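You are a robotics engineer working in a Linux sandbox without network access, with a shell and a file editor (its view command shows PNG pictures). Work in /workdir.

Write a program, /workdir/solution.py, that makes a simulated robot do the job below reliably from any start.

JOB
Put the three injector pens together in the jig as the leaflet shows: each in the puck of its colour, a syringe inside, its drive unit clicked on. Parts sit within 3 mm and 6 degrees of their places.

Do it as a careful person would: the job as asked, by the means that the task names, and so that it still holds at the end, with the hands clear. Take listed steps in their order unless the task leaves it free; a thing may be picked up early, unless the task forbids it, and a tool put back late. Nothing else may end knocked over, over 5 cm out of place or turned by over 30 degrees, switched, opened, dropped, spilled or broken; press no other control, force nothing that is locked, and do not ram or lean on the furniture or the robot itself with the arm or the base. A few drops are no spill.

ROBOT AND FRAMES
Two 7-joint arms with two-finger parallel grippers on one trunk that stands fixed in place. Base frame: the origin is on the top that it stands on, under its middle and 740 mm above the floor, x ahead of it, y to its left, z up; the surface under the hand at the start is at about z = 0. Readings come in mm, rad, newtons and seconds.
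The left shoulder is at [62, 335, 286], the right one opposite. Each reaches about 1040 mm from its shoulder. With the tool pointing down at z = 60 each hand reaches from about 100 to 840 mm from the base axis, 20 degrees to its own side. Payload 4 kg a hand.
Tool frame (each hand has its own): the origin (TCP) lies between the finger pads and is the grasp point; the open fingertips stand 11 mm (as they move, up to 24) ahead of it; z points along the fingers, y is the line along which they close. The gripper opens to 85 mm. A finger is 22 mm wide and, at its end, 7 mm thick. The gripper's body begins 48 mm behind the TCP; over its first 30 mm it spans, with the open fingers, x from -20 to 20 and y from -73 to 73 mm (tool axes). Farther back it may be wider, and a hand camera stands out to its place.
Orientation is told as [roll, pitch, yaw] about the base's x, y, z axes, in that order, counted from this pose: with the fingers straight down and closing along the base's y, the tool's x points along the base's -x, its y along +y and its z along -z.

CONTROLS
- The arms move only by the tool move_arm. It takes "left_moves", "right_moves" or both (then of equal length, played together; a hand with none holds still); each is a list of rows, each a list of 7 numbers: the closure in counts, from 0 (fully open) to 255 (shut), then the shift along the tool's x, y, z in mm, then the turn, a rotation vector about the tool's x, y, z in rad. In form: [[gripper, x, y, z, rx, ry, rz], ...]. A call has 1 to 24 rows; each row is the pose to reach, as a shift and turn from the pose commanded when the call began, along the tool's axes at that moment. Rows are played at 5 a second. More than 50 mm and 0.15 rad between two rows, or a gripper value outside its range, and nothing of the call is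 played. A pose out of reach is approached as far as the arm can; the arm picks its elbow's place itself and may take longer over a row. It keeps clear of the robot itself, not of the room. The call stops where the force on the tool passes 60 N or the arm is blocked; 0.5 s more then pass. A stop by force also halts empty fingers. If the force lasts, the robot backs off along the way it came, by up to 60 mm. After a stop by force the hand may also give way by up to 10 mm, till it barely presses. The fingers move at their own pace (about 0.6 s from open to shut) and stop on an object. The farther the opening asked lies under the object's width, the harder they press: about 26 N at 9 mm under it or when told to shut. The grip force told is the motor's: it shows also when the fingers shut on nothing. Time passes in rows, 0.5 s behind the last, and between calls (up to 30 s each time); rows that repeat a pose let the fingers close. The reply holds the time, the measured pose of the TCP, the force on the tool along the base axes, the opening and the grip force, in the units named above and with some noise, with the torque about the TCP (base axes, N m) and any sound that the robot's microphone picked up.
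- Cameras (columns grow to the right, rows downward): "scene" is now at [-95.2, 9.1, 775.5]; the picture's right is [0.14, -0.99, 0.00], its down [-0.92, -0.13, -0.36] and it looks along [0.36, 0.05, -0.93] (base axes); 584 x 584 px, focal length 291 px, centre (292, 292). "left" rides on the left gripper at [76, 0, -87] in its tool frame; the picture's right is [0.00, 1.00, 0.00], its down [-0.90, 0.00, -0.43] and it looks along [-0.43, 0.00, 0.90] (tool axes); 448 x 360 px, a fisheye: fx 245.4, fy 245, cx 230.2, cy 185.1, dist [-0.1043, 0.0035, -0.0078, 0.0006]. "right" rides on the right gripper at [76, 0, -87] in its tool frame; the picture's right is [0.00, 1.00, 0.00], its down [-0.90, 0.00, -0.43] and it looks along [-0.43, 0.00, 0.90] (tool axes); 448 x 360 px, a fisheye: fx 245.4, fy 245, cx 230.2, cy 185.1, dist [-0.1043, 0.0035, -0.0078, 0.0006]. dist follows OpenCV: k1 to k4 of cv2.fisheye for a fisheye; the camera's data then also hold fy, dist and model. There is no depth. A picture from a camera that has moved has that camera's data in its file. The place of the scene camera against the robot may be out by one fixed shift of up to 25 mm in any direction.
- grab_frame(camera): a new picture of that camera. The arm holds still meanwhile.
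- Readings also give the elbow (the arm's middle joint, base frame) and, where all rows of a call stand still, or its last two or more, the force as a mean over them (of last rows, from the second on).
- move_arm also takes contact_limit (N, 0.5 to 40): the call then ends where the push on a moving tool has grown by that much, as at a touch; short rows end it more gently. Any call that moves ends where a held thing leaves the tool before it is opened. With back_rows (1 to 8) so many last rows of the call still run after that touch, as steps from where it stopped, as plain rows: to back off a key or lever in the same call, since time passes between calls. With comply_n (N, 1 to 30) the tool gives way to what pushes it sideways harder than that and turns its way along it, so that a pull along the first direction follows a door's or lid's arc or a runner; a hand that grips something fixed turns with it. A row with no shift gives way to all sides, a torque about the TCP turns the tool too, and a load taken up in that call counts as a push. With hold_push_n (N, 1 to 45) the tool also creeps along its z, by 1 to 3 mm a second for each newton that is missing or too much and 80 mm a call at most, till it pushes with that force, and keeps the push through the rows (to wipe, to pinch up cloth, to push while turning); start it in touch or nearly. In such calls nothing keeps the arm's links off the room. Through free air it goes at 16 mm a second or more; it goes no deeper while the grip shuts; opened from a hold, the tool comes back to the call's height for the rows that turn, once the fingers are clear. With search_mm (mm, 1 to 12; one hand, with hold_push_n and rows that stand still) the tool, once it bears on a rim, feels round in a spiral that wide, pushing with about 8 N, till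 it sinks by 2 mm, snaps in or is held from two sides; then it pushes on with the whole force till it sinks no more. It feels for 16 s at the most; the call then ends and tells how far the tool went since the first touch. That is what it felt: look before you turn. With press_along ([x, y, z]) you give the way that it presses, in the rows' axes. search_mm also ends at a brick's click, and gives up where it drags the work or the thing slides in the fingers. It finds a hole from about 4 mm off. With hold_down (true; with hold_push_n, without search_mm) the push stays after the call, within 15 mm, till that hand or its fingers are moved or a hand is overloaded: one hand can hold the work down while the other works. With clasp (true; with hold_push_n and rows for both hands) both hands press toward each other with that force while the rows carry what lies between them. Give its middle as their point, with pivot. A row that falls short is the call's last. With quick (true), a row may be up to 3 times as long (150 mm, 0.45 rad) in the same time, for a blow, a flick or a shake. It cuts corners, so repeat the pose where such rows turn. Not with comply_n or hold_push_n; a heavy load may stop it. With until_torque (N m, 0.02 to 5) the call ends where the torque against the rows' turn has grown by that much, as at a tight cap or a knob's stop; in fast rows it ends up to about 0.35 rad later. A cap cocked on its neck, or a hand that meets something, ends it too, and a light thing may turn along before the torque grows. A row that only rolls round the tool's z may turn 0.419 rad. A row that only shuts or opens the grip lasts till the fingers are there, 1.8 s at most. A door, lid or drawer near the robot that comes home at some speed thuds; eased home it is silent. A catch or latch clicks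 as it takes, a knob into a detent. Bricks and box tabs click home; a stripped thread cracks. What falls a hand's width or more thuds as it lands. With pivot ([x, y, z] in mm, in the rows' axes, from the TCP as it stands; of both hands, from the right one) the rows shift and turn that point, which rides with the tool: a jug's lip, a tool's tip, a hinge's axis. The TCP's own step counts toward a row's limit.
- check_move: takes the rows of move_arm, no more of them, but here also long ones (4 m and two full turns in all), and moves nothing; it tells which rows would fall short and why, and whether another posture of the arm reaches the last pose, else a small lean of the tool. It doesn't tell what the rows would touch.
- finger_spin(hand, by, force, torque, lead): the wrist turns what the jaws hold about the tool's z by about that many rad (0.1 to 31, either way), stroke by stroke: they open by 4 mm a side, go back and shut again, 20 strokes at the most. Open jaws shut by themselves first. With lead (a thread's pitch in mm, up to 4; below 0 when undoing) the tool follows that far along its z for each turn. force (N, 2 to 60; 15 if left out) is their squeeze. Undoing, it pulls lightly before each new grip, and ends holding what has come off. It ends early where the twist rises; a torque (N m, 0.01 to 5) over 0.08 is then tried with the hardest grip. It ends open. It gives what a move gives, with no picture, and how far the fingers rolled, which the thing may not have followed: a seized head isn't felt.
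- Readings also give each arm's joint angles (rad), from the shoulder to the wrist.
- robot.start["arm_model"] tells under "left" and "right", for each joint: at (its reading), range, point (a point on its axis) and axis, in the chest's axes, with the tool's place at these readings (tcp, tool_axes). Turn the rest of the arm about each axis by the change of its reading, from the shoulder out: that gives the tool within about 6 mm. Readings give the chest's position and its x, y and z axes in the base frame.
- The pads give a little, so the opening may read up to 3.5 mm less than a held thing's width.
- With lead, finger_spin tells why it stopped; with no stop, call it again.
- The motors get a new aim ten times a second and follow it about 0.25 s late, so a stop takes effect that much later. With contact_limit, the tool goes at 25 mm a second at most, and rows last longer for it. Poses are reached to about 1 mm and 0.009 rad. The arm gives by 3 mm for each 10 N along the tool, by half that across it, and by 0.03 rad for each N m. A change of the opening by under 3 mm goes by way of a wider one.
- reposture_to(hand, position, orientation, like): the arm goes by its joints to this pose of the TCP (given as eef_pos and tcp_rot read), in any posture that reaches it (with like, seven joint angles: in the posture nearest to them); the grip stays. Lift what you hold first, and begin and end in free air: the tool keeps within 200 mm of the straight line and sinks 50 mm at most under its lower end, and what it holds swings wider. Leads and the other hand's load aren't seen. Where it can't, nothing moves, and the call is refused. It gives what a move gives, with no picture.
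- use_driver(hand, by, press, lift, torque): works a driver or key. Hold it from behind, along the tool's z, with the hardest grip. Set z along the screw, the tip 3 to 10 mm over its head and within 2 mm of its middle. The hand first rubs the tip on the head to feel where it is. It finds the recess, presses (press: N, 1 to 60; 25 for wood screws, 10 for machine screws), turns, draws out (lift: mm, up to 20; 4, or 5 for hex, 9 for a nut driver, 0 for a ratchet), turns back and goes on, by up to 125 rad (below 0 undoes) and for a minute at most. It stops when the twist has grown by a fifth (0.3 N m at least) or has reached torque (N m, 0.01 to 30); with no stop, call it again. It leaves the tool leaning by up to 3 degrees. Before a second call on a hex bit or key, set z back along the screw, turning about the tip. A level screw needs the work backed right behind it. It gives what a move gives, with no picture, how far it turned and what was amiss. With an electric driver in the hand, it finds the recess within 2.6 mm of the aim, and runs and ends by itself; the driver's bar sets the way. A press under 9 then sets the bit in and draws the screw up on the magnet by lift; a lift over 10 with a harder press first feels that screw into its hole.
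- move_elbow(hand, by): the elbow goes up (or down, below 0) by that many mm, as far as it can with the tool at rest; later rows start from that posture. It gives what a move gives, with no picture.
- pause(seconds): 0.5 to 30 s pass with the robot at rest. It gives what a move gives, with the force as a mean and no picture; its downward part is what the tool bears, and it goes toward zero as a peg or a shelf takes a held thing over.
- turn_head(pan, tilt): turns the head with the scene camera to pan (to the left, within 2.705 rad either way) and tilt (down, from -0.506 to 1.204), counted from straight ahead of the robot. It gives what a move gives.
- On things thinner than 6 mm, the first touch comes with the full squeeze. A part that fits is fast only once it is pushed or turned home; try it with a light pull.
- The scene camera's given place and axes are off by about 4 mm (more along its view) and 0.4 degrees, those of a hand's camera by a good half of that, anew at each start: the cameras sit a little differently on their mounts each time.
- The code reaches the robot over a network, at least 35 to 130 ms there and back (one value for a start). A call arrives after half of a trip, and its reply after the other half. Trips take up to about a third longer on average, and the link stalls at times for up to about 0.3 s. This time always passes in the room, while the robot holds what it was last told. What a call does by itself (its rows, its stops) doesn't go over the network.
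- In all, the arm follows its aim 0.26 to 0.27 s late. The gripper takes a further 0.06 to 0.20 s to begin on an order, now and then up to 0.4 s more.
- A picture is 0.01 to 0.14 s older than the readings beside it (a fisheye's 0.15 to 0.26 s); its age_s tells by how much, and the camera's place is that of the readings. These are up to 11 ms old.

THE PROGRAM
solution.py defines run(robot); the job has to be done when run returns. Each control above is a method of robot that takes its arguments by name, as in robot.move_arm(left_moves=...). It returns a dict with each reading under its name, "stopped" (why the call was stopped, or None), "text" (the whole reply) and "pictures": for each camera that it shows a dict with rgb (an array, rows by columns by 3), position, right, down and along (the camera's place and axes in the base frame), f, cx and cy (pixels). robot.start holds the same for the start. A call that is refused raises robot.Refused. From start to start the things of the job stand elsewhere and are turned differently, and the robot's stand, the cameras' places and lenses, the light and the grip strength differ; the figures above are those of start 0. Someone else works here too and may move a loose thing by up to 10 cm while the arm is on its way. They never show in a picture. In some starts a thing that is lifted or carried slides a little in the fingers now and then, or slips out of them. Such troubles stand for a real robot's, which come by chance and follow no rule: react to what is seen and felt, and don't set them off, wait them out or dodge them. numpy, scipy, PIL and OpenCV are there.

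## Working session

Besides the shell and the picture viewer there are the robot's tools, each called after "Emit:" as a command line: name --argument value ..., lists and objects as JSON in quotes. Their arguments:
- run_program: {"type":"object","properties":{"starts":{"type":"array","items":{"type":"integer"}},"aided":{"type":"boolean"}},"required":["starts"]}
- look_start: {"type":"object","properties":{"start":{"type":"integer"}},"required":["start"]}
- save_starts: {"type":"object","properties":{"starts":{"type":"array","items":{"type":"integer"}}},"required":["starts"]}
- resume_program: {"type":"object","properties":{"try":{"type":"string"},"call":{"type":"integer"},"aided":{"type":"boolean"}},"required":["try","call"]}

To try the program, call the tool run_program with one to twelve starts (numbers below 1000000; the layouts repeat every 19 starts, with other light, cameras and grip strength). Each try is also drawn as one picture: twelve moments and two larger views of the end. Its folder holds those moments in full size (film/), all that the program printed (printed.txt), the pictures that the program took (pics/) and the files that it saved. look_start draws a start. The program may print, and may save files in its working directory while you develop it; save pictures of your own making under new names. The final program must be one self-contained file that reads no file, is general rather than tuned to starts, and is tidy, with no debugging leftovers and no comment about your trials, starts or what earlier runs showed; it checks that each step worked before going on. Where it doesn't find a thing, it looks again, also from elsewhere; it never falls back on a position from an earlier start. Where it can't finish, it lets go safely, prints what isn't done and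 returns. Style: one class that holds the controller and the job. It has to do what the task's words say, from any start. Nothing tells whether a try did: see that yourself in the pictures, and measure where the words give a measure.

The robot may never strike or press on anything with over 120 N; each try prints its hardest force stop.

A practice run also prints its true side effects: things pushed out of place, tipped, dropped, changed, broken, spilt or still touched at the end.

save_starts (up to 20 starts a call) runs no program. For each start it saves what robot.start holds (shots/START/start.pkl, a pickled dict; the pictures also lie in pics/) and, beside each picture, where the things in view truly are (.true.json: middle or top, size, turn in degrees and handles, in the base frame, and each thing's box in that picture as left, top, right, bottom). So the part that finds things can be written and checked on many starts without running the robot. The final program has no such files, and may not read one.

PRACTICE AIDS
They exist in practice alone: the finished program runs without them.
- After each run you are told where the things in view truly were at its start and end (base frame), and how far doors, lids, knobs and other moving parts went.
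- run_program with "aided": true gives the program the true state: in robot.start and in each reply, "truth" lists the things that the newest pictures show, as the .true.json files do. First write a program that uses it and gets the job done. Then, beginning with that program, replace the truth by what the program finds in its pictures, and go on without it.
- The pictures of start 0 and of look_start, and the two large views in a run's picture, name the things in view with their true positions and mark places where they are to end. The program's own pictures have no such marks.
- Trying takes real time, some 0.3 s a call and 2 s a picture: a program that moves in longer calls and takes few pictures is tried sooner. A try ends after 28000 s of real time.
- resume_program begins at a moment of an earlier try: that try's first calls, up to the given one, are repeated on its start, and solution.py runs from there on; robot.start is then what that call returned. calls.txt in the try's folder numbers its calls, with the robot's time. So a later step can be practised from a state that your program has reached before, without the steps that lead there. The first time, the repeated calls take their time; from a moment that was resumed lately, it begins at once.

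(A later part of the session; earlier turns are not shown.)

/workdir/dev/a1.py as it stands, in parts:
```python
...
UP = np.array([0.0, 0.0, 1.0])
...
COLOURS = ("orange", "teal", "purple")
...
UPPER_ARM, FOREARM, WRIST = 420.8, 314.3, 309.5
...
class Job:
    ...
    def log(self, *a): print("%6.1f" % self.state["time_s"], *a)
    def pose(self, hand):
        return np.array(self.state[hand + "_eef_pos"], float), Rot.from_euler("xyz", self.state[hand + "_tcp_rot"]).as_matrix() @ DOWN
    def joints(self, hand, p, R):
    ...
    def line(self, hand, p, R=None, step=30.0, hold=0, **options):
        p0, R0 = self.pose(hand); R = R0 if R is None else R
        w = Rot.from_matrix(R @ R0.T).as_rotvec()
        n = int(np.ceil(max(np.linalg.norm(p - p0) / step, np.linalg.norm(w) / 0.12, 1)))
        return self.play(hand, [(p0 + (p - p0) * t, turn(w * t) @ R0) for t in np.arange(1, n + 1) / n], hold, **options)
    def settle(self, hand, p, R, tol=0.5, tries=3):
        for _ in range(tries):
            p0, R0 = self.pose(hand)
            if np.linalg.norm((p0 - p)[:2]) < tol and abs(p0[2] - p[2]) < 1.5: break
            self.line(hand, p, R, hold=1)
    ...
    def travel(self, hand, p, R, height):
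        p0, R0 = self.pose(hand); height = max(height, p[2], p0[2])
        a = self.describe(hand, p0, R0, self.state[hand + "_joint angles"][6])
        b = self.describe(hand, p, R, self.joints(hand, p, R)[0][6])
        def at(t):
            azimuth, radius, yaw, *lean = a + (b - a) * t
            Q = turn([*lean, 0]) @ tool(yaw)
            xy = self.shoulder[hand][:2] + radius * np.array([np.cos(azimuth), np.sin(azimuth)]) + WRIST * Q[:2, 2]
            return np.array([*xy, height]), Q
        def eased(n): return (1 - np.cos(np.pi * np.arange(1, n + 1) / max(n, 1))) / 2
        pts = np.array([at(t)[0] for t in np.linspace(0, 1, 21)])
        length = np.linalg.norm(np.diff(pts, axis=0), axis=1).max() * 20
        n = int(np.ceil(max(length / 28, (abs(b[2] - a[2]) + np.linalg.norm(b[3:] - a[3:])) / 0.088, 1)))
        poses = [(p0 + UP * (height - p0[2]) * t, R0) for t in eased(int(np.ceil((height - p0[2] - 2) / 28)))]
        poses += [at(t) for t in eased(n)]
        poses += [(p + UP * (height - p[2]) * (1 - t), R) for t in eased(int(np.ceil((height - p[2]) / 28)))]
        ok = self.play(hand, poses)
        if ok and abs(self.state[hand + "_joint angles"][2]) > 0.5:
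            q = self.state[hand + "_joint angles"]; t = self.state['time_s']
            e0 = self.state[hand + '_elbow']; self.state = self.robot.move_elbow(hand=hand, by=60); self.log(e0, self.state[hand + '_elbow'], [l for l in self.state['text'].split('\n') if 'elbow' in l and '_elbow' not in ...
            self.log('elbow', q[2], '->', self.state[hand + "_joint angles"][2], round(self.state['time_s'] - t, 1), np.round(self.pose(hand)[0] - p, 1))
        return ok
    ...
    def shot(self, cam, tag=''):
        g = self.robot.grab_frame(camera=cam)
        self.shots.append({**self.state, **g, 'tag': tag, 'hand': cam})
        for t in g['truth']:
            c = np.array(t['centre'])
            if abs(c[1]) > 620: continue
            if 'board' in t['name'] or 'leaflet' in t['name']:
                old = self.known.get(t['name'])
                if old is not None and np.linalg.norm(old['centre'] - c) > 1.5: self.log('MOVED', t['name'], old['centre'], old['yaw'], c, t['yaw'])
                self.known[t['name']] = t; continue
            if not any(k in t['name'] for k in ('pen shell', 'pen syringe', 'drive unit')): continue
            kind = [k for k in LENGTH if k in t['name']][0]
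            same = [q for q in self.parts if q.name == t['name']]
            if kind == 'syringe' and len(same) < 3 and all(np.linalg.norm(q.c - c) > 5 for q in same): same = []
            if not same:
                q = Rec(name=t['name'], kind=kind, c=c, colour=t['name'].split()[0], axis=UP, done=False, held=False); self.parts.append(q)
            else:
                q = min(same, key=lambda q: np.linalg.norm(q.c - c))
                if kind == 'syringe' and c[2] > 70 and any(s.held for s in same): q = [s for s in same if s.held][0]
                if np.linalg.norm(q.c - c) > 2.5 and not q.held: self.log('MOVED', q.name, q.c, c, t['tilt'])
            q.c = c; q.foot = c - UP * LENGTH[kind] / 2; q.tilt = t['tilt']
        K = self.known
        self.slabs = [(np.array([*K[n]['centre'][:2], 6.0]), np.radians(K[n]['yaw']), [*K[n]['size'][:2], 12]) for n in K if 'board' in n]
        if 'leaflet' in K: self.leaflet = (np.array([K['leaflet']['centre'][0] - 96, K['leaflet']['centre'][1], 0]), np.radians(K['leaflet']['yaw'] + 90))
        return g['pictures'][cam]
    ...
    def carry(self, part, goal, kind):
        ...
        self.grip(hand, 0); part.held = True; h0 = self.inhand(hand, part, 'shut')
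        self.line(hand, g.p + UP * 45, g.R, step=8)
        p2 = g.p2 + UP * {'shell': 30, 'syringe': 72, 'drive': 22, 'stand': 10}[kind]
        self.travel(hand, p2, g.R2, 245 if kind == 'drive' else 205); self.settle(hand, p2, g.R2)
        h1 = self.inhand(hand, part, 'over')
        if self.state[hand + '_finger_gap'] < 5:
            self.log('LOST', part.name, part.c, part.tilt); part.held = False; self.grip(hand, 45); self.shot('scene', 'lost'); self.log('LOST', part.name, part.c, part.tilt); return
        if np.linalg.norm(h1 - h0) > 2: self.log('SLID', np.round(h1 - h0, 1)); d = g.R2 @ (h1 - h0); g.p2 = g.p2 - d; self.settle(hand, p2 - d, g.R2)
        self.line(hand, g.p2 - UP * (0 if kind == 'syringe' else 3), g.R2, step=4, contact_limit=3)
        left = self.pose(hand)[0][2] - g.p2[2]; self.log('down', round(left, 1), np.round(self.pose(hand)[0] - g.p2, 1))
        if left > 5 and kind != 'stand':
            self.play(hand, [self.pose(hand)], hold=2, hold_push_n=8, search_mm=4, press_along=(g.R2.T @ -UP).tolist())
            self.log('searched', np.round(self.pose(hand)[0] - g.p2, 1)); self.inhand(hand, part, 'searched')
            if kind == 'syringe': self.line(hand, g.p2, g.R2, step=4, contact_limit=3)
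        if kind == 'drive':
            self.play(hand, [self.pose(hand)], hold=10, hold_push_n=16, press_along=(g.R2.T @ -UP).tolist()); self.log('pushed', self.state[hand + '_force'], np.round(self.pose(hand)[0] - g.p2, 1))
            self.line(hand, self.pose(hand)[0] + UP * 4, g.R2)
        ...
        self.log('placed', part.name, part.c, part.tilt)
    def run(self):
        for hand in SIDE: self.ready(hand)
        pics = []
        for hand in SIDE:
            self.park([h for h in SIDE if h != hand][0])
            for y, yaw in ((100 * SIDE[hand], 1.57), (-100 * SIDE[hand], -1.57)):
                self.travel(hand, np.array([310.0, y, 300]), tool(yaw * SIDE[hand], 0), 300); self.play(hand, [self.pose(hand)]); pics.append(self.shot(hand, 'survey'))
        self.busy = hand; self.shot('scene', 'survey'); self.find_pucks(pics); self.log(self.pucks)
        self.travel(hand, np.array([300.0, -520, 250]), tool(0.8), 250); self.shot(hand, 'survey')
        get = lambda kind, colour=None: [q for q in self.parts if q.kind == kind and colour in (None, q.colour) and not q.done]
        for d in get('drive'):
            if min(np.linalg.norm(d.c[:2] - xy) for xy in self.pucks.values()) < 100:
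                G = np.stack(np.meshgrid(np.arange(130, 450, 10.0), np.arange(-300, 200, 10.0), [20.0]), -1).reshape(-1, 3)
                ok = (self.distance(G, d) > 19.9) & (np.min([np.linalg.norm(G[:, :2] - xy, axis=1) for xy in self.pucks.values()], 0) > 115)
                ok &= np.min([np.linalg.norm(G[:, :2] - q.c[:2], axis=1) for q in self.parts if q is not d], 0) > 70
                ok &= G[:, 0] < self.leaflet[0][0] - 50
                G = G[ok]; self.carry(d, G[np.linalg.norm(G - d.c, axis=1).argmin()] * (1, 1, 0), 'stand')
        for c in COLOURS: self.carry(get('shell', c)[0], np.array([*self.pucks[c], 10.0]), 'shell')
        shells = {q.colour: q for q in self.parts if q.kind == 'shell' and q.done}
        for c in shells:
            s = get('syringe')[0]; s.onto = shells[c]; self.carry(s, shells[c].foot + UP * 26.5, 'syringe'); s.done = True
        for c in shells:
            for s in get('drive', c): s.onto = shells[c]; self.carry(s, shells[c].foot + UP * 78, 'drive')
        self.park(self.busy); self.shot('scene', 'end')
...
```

Emit:
run_program --starts '[18]' --aided true

```text
start 18: the program ran to its end; ended at 387 s after 220 calls; force stops 0; side effects: none; picture: runs/011_start18/film.png
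truly, at the start (base frame, mm): orange pen shell middle [248.0, 185.0, 57.0], turned 91.0 degrees; filled pen syringe middle [317.0, 255.0, 52.0], turned 91.0 degrees; teal pen shell middle [178.0, 184.0, 57.0], turned 91.0 degrees; filled pen syringe middle [247.0, 255.0, 52.0], turned 91.0 degrees; purple pen shell middle [318.0, 185.0, 57.0], turned 91.0 degrees; filled pen syringe middle [177.0, 254.0, 52.0], turned 91.0 degrees; orange drive unit middle [246.0, -93.0, 47.0], turned 30.0 degrees; teal drive unit middle [242.0, -9.0, 47.0], turned -73.0 degrees; purple drive unit middle [378.0, -136.0, 37.0], turned 142.0 degrees; leaflet middle [525.0, 10.0, 133.0], turned -89.0 degrees; shell board middle [247.0, 220.0, 24.0], turned -89.0 degrees; drive unit board middle [300.0, -280.0, 12.0], turned -90.0 degrees
truly, at the end (base frame, mm): orange pen shell middle [270.0, 35.0, 55.0], turned 74.0 degrees; teal pen shell middle [270.0, -50.0, 55.0], turned 64.0 degrees; purple pen shell middle [373.0, 144.0, 10.0], turned 112.0 degrees; filled pen syringe middle [177.0, 254.0, 52.0], turned 91.0 degrees; orange drive unit middle [270.0, 35.0, 126.0], turned 45.0 degrees; teal drive unit middle [270.0, -50.0, 126.0], turned -48.0 degrees; purple drive unit middle [378.0, -136.0, 37.0], turned 142.0 degrees; test vial middle [240.0, 753.0, 39.0], turned 90.0 degrees; test vial middle [305.0, 753.0, 39.0], turned 90.0 degrees; test vial middle [240.0, 815.0, 39.0], turned 90.0 degrees; test vial middle [370.0, 753.0, 39.0], turned 90.0 degrees; test vial middle [305.0, 815.0, 39.0], turned 90.0 degrees; spacer sleeve middle [205.0, -845.0, 35.0], turned 90.0 degrees; spacer sleeve middle [260.0, -845.0, 35.0], turned 90.0 degrees; test vial middle [370.0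, 815.0, 39.0], turned 90.0 degrees; spacer sleeve middle [205.0, -905.0, 35.0], turned 90.0 degrees
2.] [270. -49.  62.] 0
 300.6 MOVED filled pen syringe [270. -49.  62.] [271.  35.  62.] 0
 300.6 MOVED filled pen syringe [271.  35.  62.] [270. -49.  62.] 0
 300.6 shut orange drive unit in hand [-0.2  0.5 28.1] tilt 0 gap 20.6 24.8
 307.9 MOVED filled pen syringe [270. -49.  62.] [271.  35.  62.] 0
 307.9 MOVED filled pen syringe [271.  35.  62.] [270. -49.  62.] 0
 307.9 over orange drive unit in hand [ 0.4 -0.4 27.6] tilt 1 gap 20.6 24.7
 309.4 down 12.0 [ 1.3 -1.1 12. ]
 326.6    >> the left tool went since the first touch: [0.8, -0.3, -0.2]
 326.6 searched [ 2.4 -1.7 11.7]
 326.6 MOVED filled pen syringe [270. -49.  62.] [271.  34.  62.] 0
 326.6 MOVED filled pen syringe [271.  34.  62.] [270. -49.  62.] 0
 326.6 searched orange drive unit in hand [ 0.4  0.5 27.7] tilt 2 gap 20.6 24.4
 329.4 pushed [0.2, 1.8, 17.1] [ 2.6 -2.2 11.2]
 333.0 MOVED filled pen syringe [270. -49.  62.] [270.  35.  62.] 0
 333.0 MOVED filled pen syringe [270.  35.  62.] [270. -49.  62.] 0
 333.0 placed orange drive unit [270.  35. 126.] 0
 333.0 plan teal drive unit [159. -11.  37.] left 1.0 [  0. 180. 190.  22.  12.]
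 337.6 MOVED filled pen syringe [270. -49.  62.] [270.  35.  62.] 0
 337.6 MOVED filled pen syringe [270.  35.  62.] [270. -49.  62.] 0
 342.2 MOVED filled pen syringe [270. -49.  62.] [270.  35.  62.] 0
 342.2 MOVED filled pen syringe [270.  35.  62.] [270. -49.  62.] 0
 343.7 MOVED filled pen syringe [270. -49.  62.] [270.  35.  62.] 0
 343.7 MOVED filled pen syringe [270.  35.  62.] [270. -49.  62.] 0
 343.7 shut teal drive unit in hand [ 0.3 -0.6 27.7] tilt 0 gap 20.9 24.7
 351.6 MOVED filled pen syringe [270. -49.  62.] [270.  35.  62.] 0
 351.6 MOVED filled pen syringe [270.  35.  62.] [270. -49.  62.] 0
 351.6 over teal drive unit in hand [-0.1 -0.4 28.7] tilt 1 gap 20.9 24.4
 352.9 down 14.5 [-0.8 -0.1 14.5]
 370.1    >> the left tool went since the first touch: [0.7, 0.1, -0.5]
 370.1 searched [-0.3 -0.1 14. ]
 370.1 MOVED filled pen syringe [270. -49.  62.] [270.  35.  62.] 0
 370.1 MOVED filled pen syringe [270.  35.  62.] [272. -50.  62.] 3
 370.1 searched teal drive unit in hand [ 0.2 -0.1 28. ] tilt 3 gap 20.9 24.8
 372.9 pushed [-0.9, 0.9, 14.2] [ 0.  -0.8 13.9]
 376.7 MOVED filled pen syringe [272. -50.  62.] [270.  35.  62.] 0
 376.7 MOVED filled pen syringe [270.  35.  62.] [270. -50.  62.] 0
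 376.7 placed teal drive unit [270. -50. 126.] 0
 386.5 [121.0, 366.5, 698.3] [121.0, 366.5, 698.3] []
 386.5 elbow 0.752 -> 0.75 0.9 [-2.9 -1.  -0.1]
```

```bash
cd /workdir; cat $(ls -d runs/* | tail -1)/printed.txt | sed 's/, /,/g; s/  */ /g' | cut -c1-150 | grep -v -E "^ ?[0-9.]+ (shut)"
```

```text
 9.0 ready left [-0.588,0.037,0.031,1.588,0.0,1.515,1.52] [-0.61 0.04 0. 1.59 0. 1.52 1.51]
 13.7 ready right [-0.518,0.035,0.106,1.59,-0.005,1.517,1.524] [-0.61 0.04 0. 1.59 -0. 1.52 1.51]
 21.5 [110.8,325.1,702.4] [109.5,329.5,701.6] []
 21.5 elbow -0.585 -> -0.585 0.8 [0.7 0.5 3.1]
 41.7 [111.4,373.0,702.2] [112.8,373.2,701.1] []
 41.7 elbow 0.609 -> 0.609 0.8 [ 2.9 -3.6 0.2]
 49.1 [111.5,-320.9,703.5] [111.8,-322.5,703.8] []
 49.1 elbow -0.565 -> -0.565 0.8 [ 0.4 1.2 -0.9]
 59.1 {'orange': array([272., 34.]),'teal': array([271.,-49.]),'purple': array([ 271.,-130.])}
 69.7 [88.8,-341.4,707.1] [89.7,-341.7,702.8] []
 69.7 elbow 0.529 -> 0.527 0.9 [ 0.7 -0.5 -1.1]
 69.7 plan orange drive unit [246. -93. 47.] left 0.5 [ 0. 190. 180. 19. 43.]
 73.4 [123.7,-370.0,700.1] [122.2,-371.6,698.9] []
 73.4 elbow 0.742 -> 0.742 0.8 [ 2.3 0.9 -0.2]
 95.7 over orange drive unit in hand [ 0.2 0.5 28. ] tilt 0 gap 20.5 24.9
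 97.3 down -0.1 [ 0.2 -1.1 -0.1]
 99.8 placed orange drive unit [160. -91. 37.] 0
 99.8 plan teal drive unit [242. -9. 47.] left 0.0 [ 0. 210. 200. 19. 25.]
 118.2 over teal drive unit in hand [ 0.1 0.2 27.9] tilt 0 gap 20.7 25.0
 119.8 down -0.1 [-1.4 -0.4 -0.1]
 122.1 placed teal drive unit [159. -11. 37.] 0
 122.1 plan orange pen shell [248. 185. 57.] right 0.6 [ 0. 150. 140. 21. 19.]
 133.9 [122.3,371.9,699.4] [122.3,371.9,699.4] []
 133.9 elbow 0.742 -> 0.742 0.9 [-0.9 0.1 -1.6]
 159.4 over orange pen shell in hand [-0.8 -0.4 21. ] tilt 0 gap 20.0 25.5
 162.0 down 0.6 [-0.7 0.5 0.6]
 164.5 placed orange pen shell [270. 35. 55.] 0
 164.5 plan teal pen shell [178. 184. 57.] right 0.1 [ 0. 150. 130. 21. 19.]
 182.0 over teal pen shell in hand [-0.9 0.1 20.8] tilt 0 gap 19.9 24.9
 183.5 down 21.2 [-0.6 -0.4 21.2]
 202.1 >> the right tool went since the first touch: [1.8,-1.8,-0.9]
 202.1 searched [ 1.3 -2.2 -0.2]
 202.1 searched teal pen shell in hand [-1.6 -0. 19.8] tilt 2 gap 19.8 24.8
 205.3 placed teal pen shell [270. -50. 55.] 0
 205.3 plan purple pen shell [318. 186. 57.] right 0.4 [ 0. 140. 120. 26. 19.]
 220.3 >> heard: thud
 220.3 >> stopped in row 14 (right hand): the held thing left the tool; the commanded pose is now the measured one
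 223.1 over purple pen shell in hand [-185.5 -225.7 96.7] tilt 91 gap 0.0 16.7
 223.1 LOST purple pen shell [373. 144. 10.] 91
 224.6 LOST purple pen shell [373. 144. 10.] 91
 224.6 plan filled pen syringe [317. 256. 52.] right 1.1 [-15. 120. 100. 34. 62.]
 241.9 over filled pen syringe in hand [10.3 -0.5 49.1] tilt 1 gap 14.4 25.2
 246.2 down -0.5 [ 0.4 0.9 -0.5]
 248.7 placed filled pen syringe [271. 35. 62.] 0
 248.7 plan filled pen syringe [247. 255. 52.] right 0.3 [ 0. 130. 110. 36. 59.]
 266.0 over filled pen syringe in hand [ 0. -0.3 50. ] tilt 1 gap 14.5 24.5
 270.4 down -0.4 [-1. -0.1 -0.4]
 273.1 MOVED filled pen syringe [271. 35. 62.] [270. -49. 62.] 0
 273.1 placed filled pen syringe [271. -50. 149.] 1
 273.1 plan orange drive unit [160. -91. 37.] left 0.5 [ 0. 180. 200. 22. 23.]
 283.1 [151.8,-363.1,694.7] [115.5,-379.4,697.9] []
 283.1 elbow 1.038 -> 0.586 1.8 [-0.6 -1.5 -3.2]
 294.4 MOVED filled pen syringe [270. -49. 62.] [271. 35. 62.] 0
 294.4 MOVED filled pen syringe [271. 35. 62.] [270. -49. 62.] 0
 299.1 MOVED filled pen syringe [270. -49. 62.] [271. 35. 62.] 0
 299.1 MOVED filled pen syringe [271. 35. 62.] [270. -49. 62.] 0
 300.6 MOVED filled pen syringe [270. -49. 62.] [271. 35. 62.] 0
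 300.6 MOVED filled pen syringe [271. 35. 62.] [270. -49. 62.] 0
 307.9 MOVED filled pen syringe [270. -49. 62.] [271. 35. 62.] 0
 307.9 MOVED filled pen syringe [271. 35. 62.] [270. -49. 62.] 0
 307.9 over orange drive unit in hand [ 0.4 -0.4 27.6] tilt 1 gap 20.6 24.7
 309.4 down 12.0 [ 1.3 -1.1 12. ]
 326.6 >> the left tool went since the first touch: [0.8,-0.3,-0.2]
 326.6 searched [ 2.4 -1.7 11.7]
 326.6 MOVED filled pen syringe [270. -49. 62.] [271. 34. 62.] 0
 326.6 MOVED filled pen syringe [271. 34. 62.] [270. -49. 62.] 0
 326.6 searched orange drive unit in hand [ 0.4 0.5 27.7] tilt 2 gap 20.6 24.4
 329.4 pushed [0.2,1.8,17.1] [ 2.6 -2.2 11.2]
 333.0 MOVED filled pen syringe [270. -49. 62.] [270. 35. 62.] 0
 333.0 MOVED filled pen syringe [270. 35. 62.] [270. -49. 62.] 0
 333.0 placed orange drive unit [270. 35. 126.] 0
 333.0 plan teal drive unit [159. -11. 37.] left 1.0 [ 0. 180. 190. 22. 12.]
 337.6 MOVED filled pen syringe [270. -49. 62.] [270. 35. 62.] 0
 337.6 MOVED filled pen syringe [270. 35. 62.] [270. -49. 62.] 0
 342.2 MOVED filled pen syringe [270. -49. 62.] [270. 35. 62.] 0
 342.2 MOVED filled pen syringe [270. 35. 62.] [270. -49. 62.] 0
 343.7 MOVED filled pen syringe [270. -49. 62.] [270. 35. 62.] 0
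 343.7 MOVED filled pen syringe [270. 35. 62.] [270. -49. 62.] 0
 351.6 MOVED filled pen syringe [270. -49. 62.] [270. 35. 62.] 0
 351.6 MOVED filled pen syringe [270. 35. 62.] [270. -49. 62.] 0
 351.6 over teal drive unit in hand [-0.1 -0.4 28.7] tilt 1 gap 20.9 24.4
 352.9 down 14.5 [-0.8 -0.1 14.5]
 370.1 >> the left tool went since the first touch: [0.7,0.1,-0.5]
 370.1 searched [-0.3 -0.1 14. ]
 370.1 MOVED filled pen syringe [270. -49. 62.] [270. 35. 62.] 0
 370.1 MOVED filled pen syringe [270. 35. 62.] [272. -50. 62.] 3
 370.1 searched teal drive unit in hand [ 0.2 -0.1 28. ] tilt 3 gap 20.9 24.8
 372.9 pushed [-0.9,0.9,14.2] [ 0. -0.8 13.9]
 376.7 MOVED filled pen syringe [272. -50. 62.] [270. 35. 62.] 0
 376.7 MOVED filled pen syringe [270. 35. 62.] [270. -50. 62.] 0
 376.7 placed teal drive unit [270. -50. 126.] 0
 386.5 [121.0,366.5,698.3] [121.0,366.5,698.3] []
 386.5 elbow 0.752 -> 0.75 0.9 [-2.9 -1. -0.1]
```

```bash
cd /workdir/dev; python3 - <<'EOF'
s=open('a1.py').read()
s=s.replace('''        if ok and abs(self.state[hand + "_joint angles"][2]) > 0.5:''','''        if ok and 286 + UPPER_ARM * np.cos(self.joints(hand, p, R)[0][1]) - self.state[hand + "_elbow"][2] > 30:''')
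s=s.replace('''e0 = self.state[hand + '_elbow']; self.state = self.robot.move_elbow(hand=hand, by=60); self.log(e0, self.state[hand + '_elbow'], [l for l in self.state['text'].split('\\n') if 'elbow' in l and '_elbow' not in l])''','''self.state = self.robot.move_elbow(hand=hand, by=200)''')
s=s.replace("if np.linalg.norm(q.c - c) > 2.5 and not q.held:","if np.linalg.norm(q.c - c) > 2.5 and not q.held and not (kind == 'syringe' and q.done):")
s=s.replace('''                if kind == 'syringe' and c[2] > 70 and any(s.held for s in same)''','''                if kind == 'syringe' and (c[2] > 70 or np.linalg.norm(q.c - c) > 5) and any(s.held for s in same)''')
open('a1.py','w').write(s)
e=s.replace("        self.line(hand, g.p2 - UP * (0 if","        if kind == 'drive': return self.pecks(hand, g, part)\n        self.line(hand, g.p2 - UP * (0 if")
e=e.replace("    def run(self):","""    def pecks(self, hand, g, part):
        for k in range(2):
            self.line(hand, g.p2 + UP * 45, g.R2, hold=1); self.settle(hand, g.p2 + UP * 45, g.R2)
            out = []
            for i in range(12):
                self.state = self.robot.move_arm(**{hand + '_moves': [[255, 0, 0, 2.0, 0, 0, 0]]}); out.append(np.round(self.pose(hand)[0] - g.p2, 1).tolist())
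            print(out)
        rng = np.random.default_rng(0)
        for k in range(44):
            off = np.r_[rng.uniform(-1.6, 1.6, 2), 0]
            self.line(hand, g.p2 + off + UP * 17, g.R2, hold=1); a = self.pose(hand)[0] - g.p2
            if k % 4 == 0: self.shot(hand, 'abovepeck')
            self.line(hand, self.pose(hand)[0] - UP * 10, g.R2, step=3.4, contact_limit=2); b = self.pose(hand)[0] - g.p2
            print('peck', *np.round(a, 1), *np.round(b, 1), *self.state[hand + '_force'], int(bool(self.state['stopped'])))
            if k % 4 == 0: self.shot(hand, 'peck')
            self.line(hand, self.pose(hand)[0] * (1, 1, 0) + UP * (g.p2[2] + 17), g.R2)
        self.line(hand, g.p2 + UP * 40, g.R2)
    def run(self):""")
e=e.replace("for c in COLOURS: self.carry(get('shell', c)","for c in COLOURS[:1]: self.carry(get('shell', c)").replace("for d in get('drive'):","for d in []:")
open('e6.py','w').write(e)
EOF
cat cam.py e6.py > ../solution.py
```

```text
(no output)
```

Emit:
run_program --starts '[0]' --aided true

```text
start 0: the program ran to its end; ended at 318 s after 274 calls; force stops 0; side effects: sp drive0 is still touched; picture: runs/012_start0/film.png
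truly, at the start (base frame, mm): orange pen shell middle [286.0, 232.0, 57.0], turned 111.0 degrees; filled pen syringe middle [326.0, 322.0, 52.0], turned 111.0 degrees; teal pen shell middle [221.0, 206.0, 57.0], turned 111.0 degrees; filled pen syringe middle [261.0, 297.0, 52.0], turned 111.0 degrees; purple pen shell middle [352.0, 257.0, 57.0], turned 111.0 degrees; filled pen syringe middle [196.0, 271.0, 52.0], turned 111.0 degrees; orange drive unit middle [151.0, -21.0, 37.0], turned 106.0 degrees; teal drive unit middle [251.0, -147.0, 37.0], turned 139.0 degrees; purple drive unit middle [302.0, -98.0, 47.0], turned 151.0 degrees; leaflet middle [530.0, -5.0, 133.0], turned -92.0 degrees; drive unit board middle [300.0, -230.0, 12.0], turned -90.0 degrees; shell board middle [274.0, 264.0, 24.0], turned -69.0 degrees
truly, at the end (base frame, mm): orange pen shell middle [270.0, 85.0, 55.0], turned 102.0 degrees; teal pen shell middle [221.0, 206.0, 57.0], turned 111.0 degrees; filled pen syringe middle [261.0, 297.0, 52.0], turned 111.0 degrees; purple pen shell middle [352.0, 257.0, 57.0], turned 111.0 degrees; filled pen syringe middle [196.0, 271.0, 52.0], turned 111.0 degrees; orange drive unit middle [233.0, 656.0, 301.0], turned -112.0 degrees; teal drive unit middle [251.0, -147.0, 37.0], turned 139.0 degrees; purple drive unit middle [302.0, -98.0, 47.0], turned 151.0 degrees; spacer sleeve middle [205.0, -795.0, 35.0], turned 90.0 degrees; spacer sleeve middle [260.0, -795.0, 35.0], turned 90.0 degrees; test vial middle [240.0, 803.0, 39.0], turned 90.0 degrees; test vial middle [305.0, 803.0, 39.0], turned 90.0 degrees; spacer sleeve middle [205.0, -855.0, 35.0], turned 90.0 degrees; spacer sleeve middle [260.0, -855.0, 35.0], turned 90.0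 degrees; test vial middle [370.0, 803.0, 39.0], turned 90.0 degrees; test vial middle [240.0, 865.0, 39.0], turned 90.0 degrees
9.1], [-0.8, -0.3, 37.1], [0.3, 0.1, 35.9], [0.1, 0.0, 33.1], [0.1, 0.2, 31.1], [0.6, -0.2, 29.8], [0.1, 0.0, 28.6], [0.3, -0.1, 26.5], [0.0, 0.2, 23.8], [0.0, 0.2, 21.4]]
[[-0.7, 1.1, 43.2], [-0.2, 0.7, 41.0], [-0.2, 0.6, 40.0], [-0.4, 0.9, 37.1], [-0.3, 1.0, 35.9], [-0.5, 2.0, 33.5], [-0.2, 1.3, 30.4], [-0.3, 1.6, 29.4], [-0.2, 1.3, 26.5], [-0.1, 1.1, 24.4], [-0.3, 1.4, 23.4], [0.3, 2.9, 21.2]]
peck 1.0 -1.3 17.3 1.1 -2.5 15.4 0.3 0.1 0.7 1
peck -0.8 -1.5 15.8 -0.9 -2.4 15.3 -0.6 -0.4 0.2 1
peck 1.1 2.0 16.4 0.8 1.4 15.7 0.1 0.3 0.0 1
peck 0.6 1.1 17.0 -0.3 1.5 13.8 0.8 -0.7 0.4 1
peck -0.1 1.5 17.3 0.1 1.2 13.9 -0.1 0.1 1.2 1
peck 0.8 -0.7 16.2 0.9 -0.6 15.3 -0.3 0.2 -0.5 1
peck 1.7 -2.0 16.9 2.0 -2.3 15.7 0.2 0.0 0.3 1
peck 0.8 -1.3 17.4 1.0 -1.8 15.5 -0.2 0.5 -0.3 1
peck 1.7 -0.3 17.2 0.8 0.9 13.6 -0.8 0.9 0.8 1
peck -0.4 0.4 16.6 -1.2 0.3 15.3 0.0 -0.3 1.2 1
peck -0.8 -0.9 18.3 -2.4 -1.4 15.6 0.5 -0.3 0.4 1
peck 1.8 -0.3 18.7 1.7 0.1 15.1 -0.7 0.5 -0.3 1
peck -0.1 -0.3 17.6 -0.7 -0.3 6.1 0.5 0.5 -0.4 0
peck 1.5 1.6 16.1 2.0 1.0 15.4 -0.7 0.6 1.1 1
peck 1.3 -0.3 17.4 1.4 0.8 13.4 0.2 -0.6 1.4 1
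peck 1.4 0.7 17.9 1.9 -0.1 13.7 -0.5 0.6 0.0 1
peck -0.6 0.8 16.7 -1.6 0.9 14.0 -1.0 0.2 -0.7 1
peck -0.3 -0.2 16.4 -0.2 0.1 13.6 -0.1 -0.1 1.6 1
peck 0.2 1.5 16.9 0.0 1.9 13.9 0.6 0.4 1.0 1
peck 2.3 0.1 17.6 1.8 0.7 15.2 0.2 -0.2 -0.1 1
peck -0.4 -0.5 16.3 0.1 -0.3 13.6 0.3 0.1 0.4 1
peck 1.3 -0.2 17.0 1.7 -0.7 15.3 0.1 0.4 1.1 1
peck -0.8 2.3 17.6 -0.6 2.1 15.5 -0.6 -0.5 0.2 1
peck -0.4 0.1 17.3 -0.4 0.2 13.3 -0.8 0.6 -0.4 1
peck -1.7 0.7 16.8 -1.8 1.0 15.0 -0.5 -0.4 -0.4 1
peck 0.7 -0.3 17.2 0.9 0.2 13.7 -1.0 -0.4 0.3 1
peck 0.9 -1.6 16.7 0.9 -1.3 15.4 0.4 0.5 1.4 1
peck -0.2 -0.5 16.1 -0.3 -0.8 13.3 0.4 0.1 1.6 1
peck 0.0 1.5 17.9 0.1 0.8 13.6 -0.2 0.0 2.1 1
peck -1.1 -1.6 16.3 -0.8 -1.9 15.3 1.1 0.5 0.7 1
peck -0.9 -0.8 16.7 -0.5 -0.8 13.7 0.5 0.5 0.9 1
peck -1.4 0.9 16.6 -2.2 0.8 15.6 0.0 0.3 0.9 1
peck -0.1 0.9 17.2 -0.9 0.8 13.9 0.1 0.4 1.1 1
peck -1.2 2.1 16.5 -1.1 1.5 15.5 -0.2 0.1 0.4 1
peck 0.3 -0.8 16.2 -0.4 -1.1 5.9 1.1 -0.3 -0.9 0
peck 0.3 2.0 16.7 0.5 1.3 15.5 -0.1 0.3 0.2 1
peck -0.3 0.4 17.4 0.1 1.7 13.9 0.0 0.3 0.5 1
peck 0.3 -0.8 17.2 0.1 -0.9 15.1 -0.2 0.2 -0.5 1
peck 1.6 0.7 17.3 1.6 0.4 15.3 -0.6 -0.6 0.6 1
peck 1.8 0.1 16.3 0.6 1.2 15.5 -0.2 0.7 -0.2 1
peck 0.9 -0.2 17.2 1.3 -0.3 15.1 0.8 0.8 0.5 1
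peck 0.4 0.8 17.6 0.4 1.4 13.4 0.2 -0.4 1.1 1
peck -0.4 1.2 17.8 -0.5 0.9 13.6 0.0 0.5 1.0 1
peck -0.8 1.5 16.4 0.1 0.7 13.3 -0.2 -0.5 0.8 1
```

```bash
cd /workdir; f=$(ls -d runs/* | tail -1)/printed.txt; grep -v ^peck $f | sed 's/, /,/g; s/  */ /g' | cut -c1-250 | tail -12; grep ^peck $f | python3 -c "
import sys,numpy as np,cv2
A=np.array([[float(v) for v in l.split()[1:]] for l in sys.stdin])
print('shift during descent mean/std',(A[:,3:5]-A[:,:2]).mean(0),(A[:,3:5]-A[:,:2]).std(0))
im=np.full((600,600,3),255,np.uint8)
for i in range(-3,4): cv2.line(im,(300+i*100,0),(300+i*100,600),(220,220,220)); cv2.line(im,(0,300+i*100),(600,300+i*100),(220,220,220))
for k,a in enumerate(A):
    col=(0,150,0) if a[5]<10 else (255,0,0) if a[5]<13.2 else (0,0,255)
    p=tuple(int(300+100*v) for v in a[3:5]); cv2.circle(im,p,5,col,-1); cv2.putText(im,'%d:%.1f'%(k,a[5]),(p[0]+6,p[1]),0,.35,col)
cv2.imwrite('/tmp/a.png',im)
"
```

```text
 103.2 searched orange pen shell in hand [ 0.3 0.3 20.1] tilt 0 gap 20.5 25.8
 105.6 placed orange pen shell [270. 85. 55.] 0
 105.6 plan filled pen syringe [326. 322. 52.] left 1.3 [ 0. 260. 210. 34. 70.]
 128.3 shut filled pen syringe in hand [-0.4 0.1 50. ] tilt 0 gap 14.4 26.5
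 134.2 over filled pen syringe in hand [-0.4 -0.5 49.7] tilt 0 gap 14.0 26.2
 138.5 down -0.7 [-1.9 -0.3 -0.7]
 141.0 placed filled pen syringe [270. 85. 62.] 0
 141.0 plan orange drive unit [151. -21. 37.] left 0.0 [ 0. 190. 220. 43. 33.]
 149.2 shut orange drive unit in hand [-0.1 0.4 28.2] tilt 0 gap 21.0 25.3
 157.5 over orange drive unit in hand [-0.1 -0.1 29.7] tilt 0 gap 21.0 26.2
[[0.1,0.7,43.8],[0.2,-0.2,41.5],[-1.2,-0.2,39.1],[-0.8,-0.3,37.1],[0.3,0.1,35.9],[0.1,0.0,33.1],[0.1,0.2,31.1],[0.6,-0.2,29.8],[0.1,0.0,28.6],[0.3,-0.1,26.5],[0.0,0.2,23.8],[0.0,0.2,21.4]]
[[-0.7,1.1,43.2],[-0.2,0.7,41.0],[-0.2,0.6,40.0],[-0.4,0.9,37.1],[-0.3,1.0,35.9],[-0.5,2.0,33.5],[-0.2,1.3,30.4],[-0.3,1.6,29.4],[-0.2,1.3,26.5],[-0.1,1.1,24.4],[-0.3,1.4,23.4],[0.3,2.9,21.2]]
shift during descent mean/std [-0.10909091 -0.05      ] [0.52171839 0.56988835]
```

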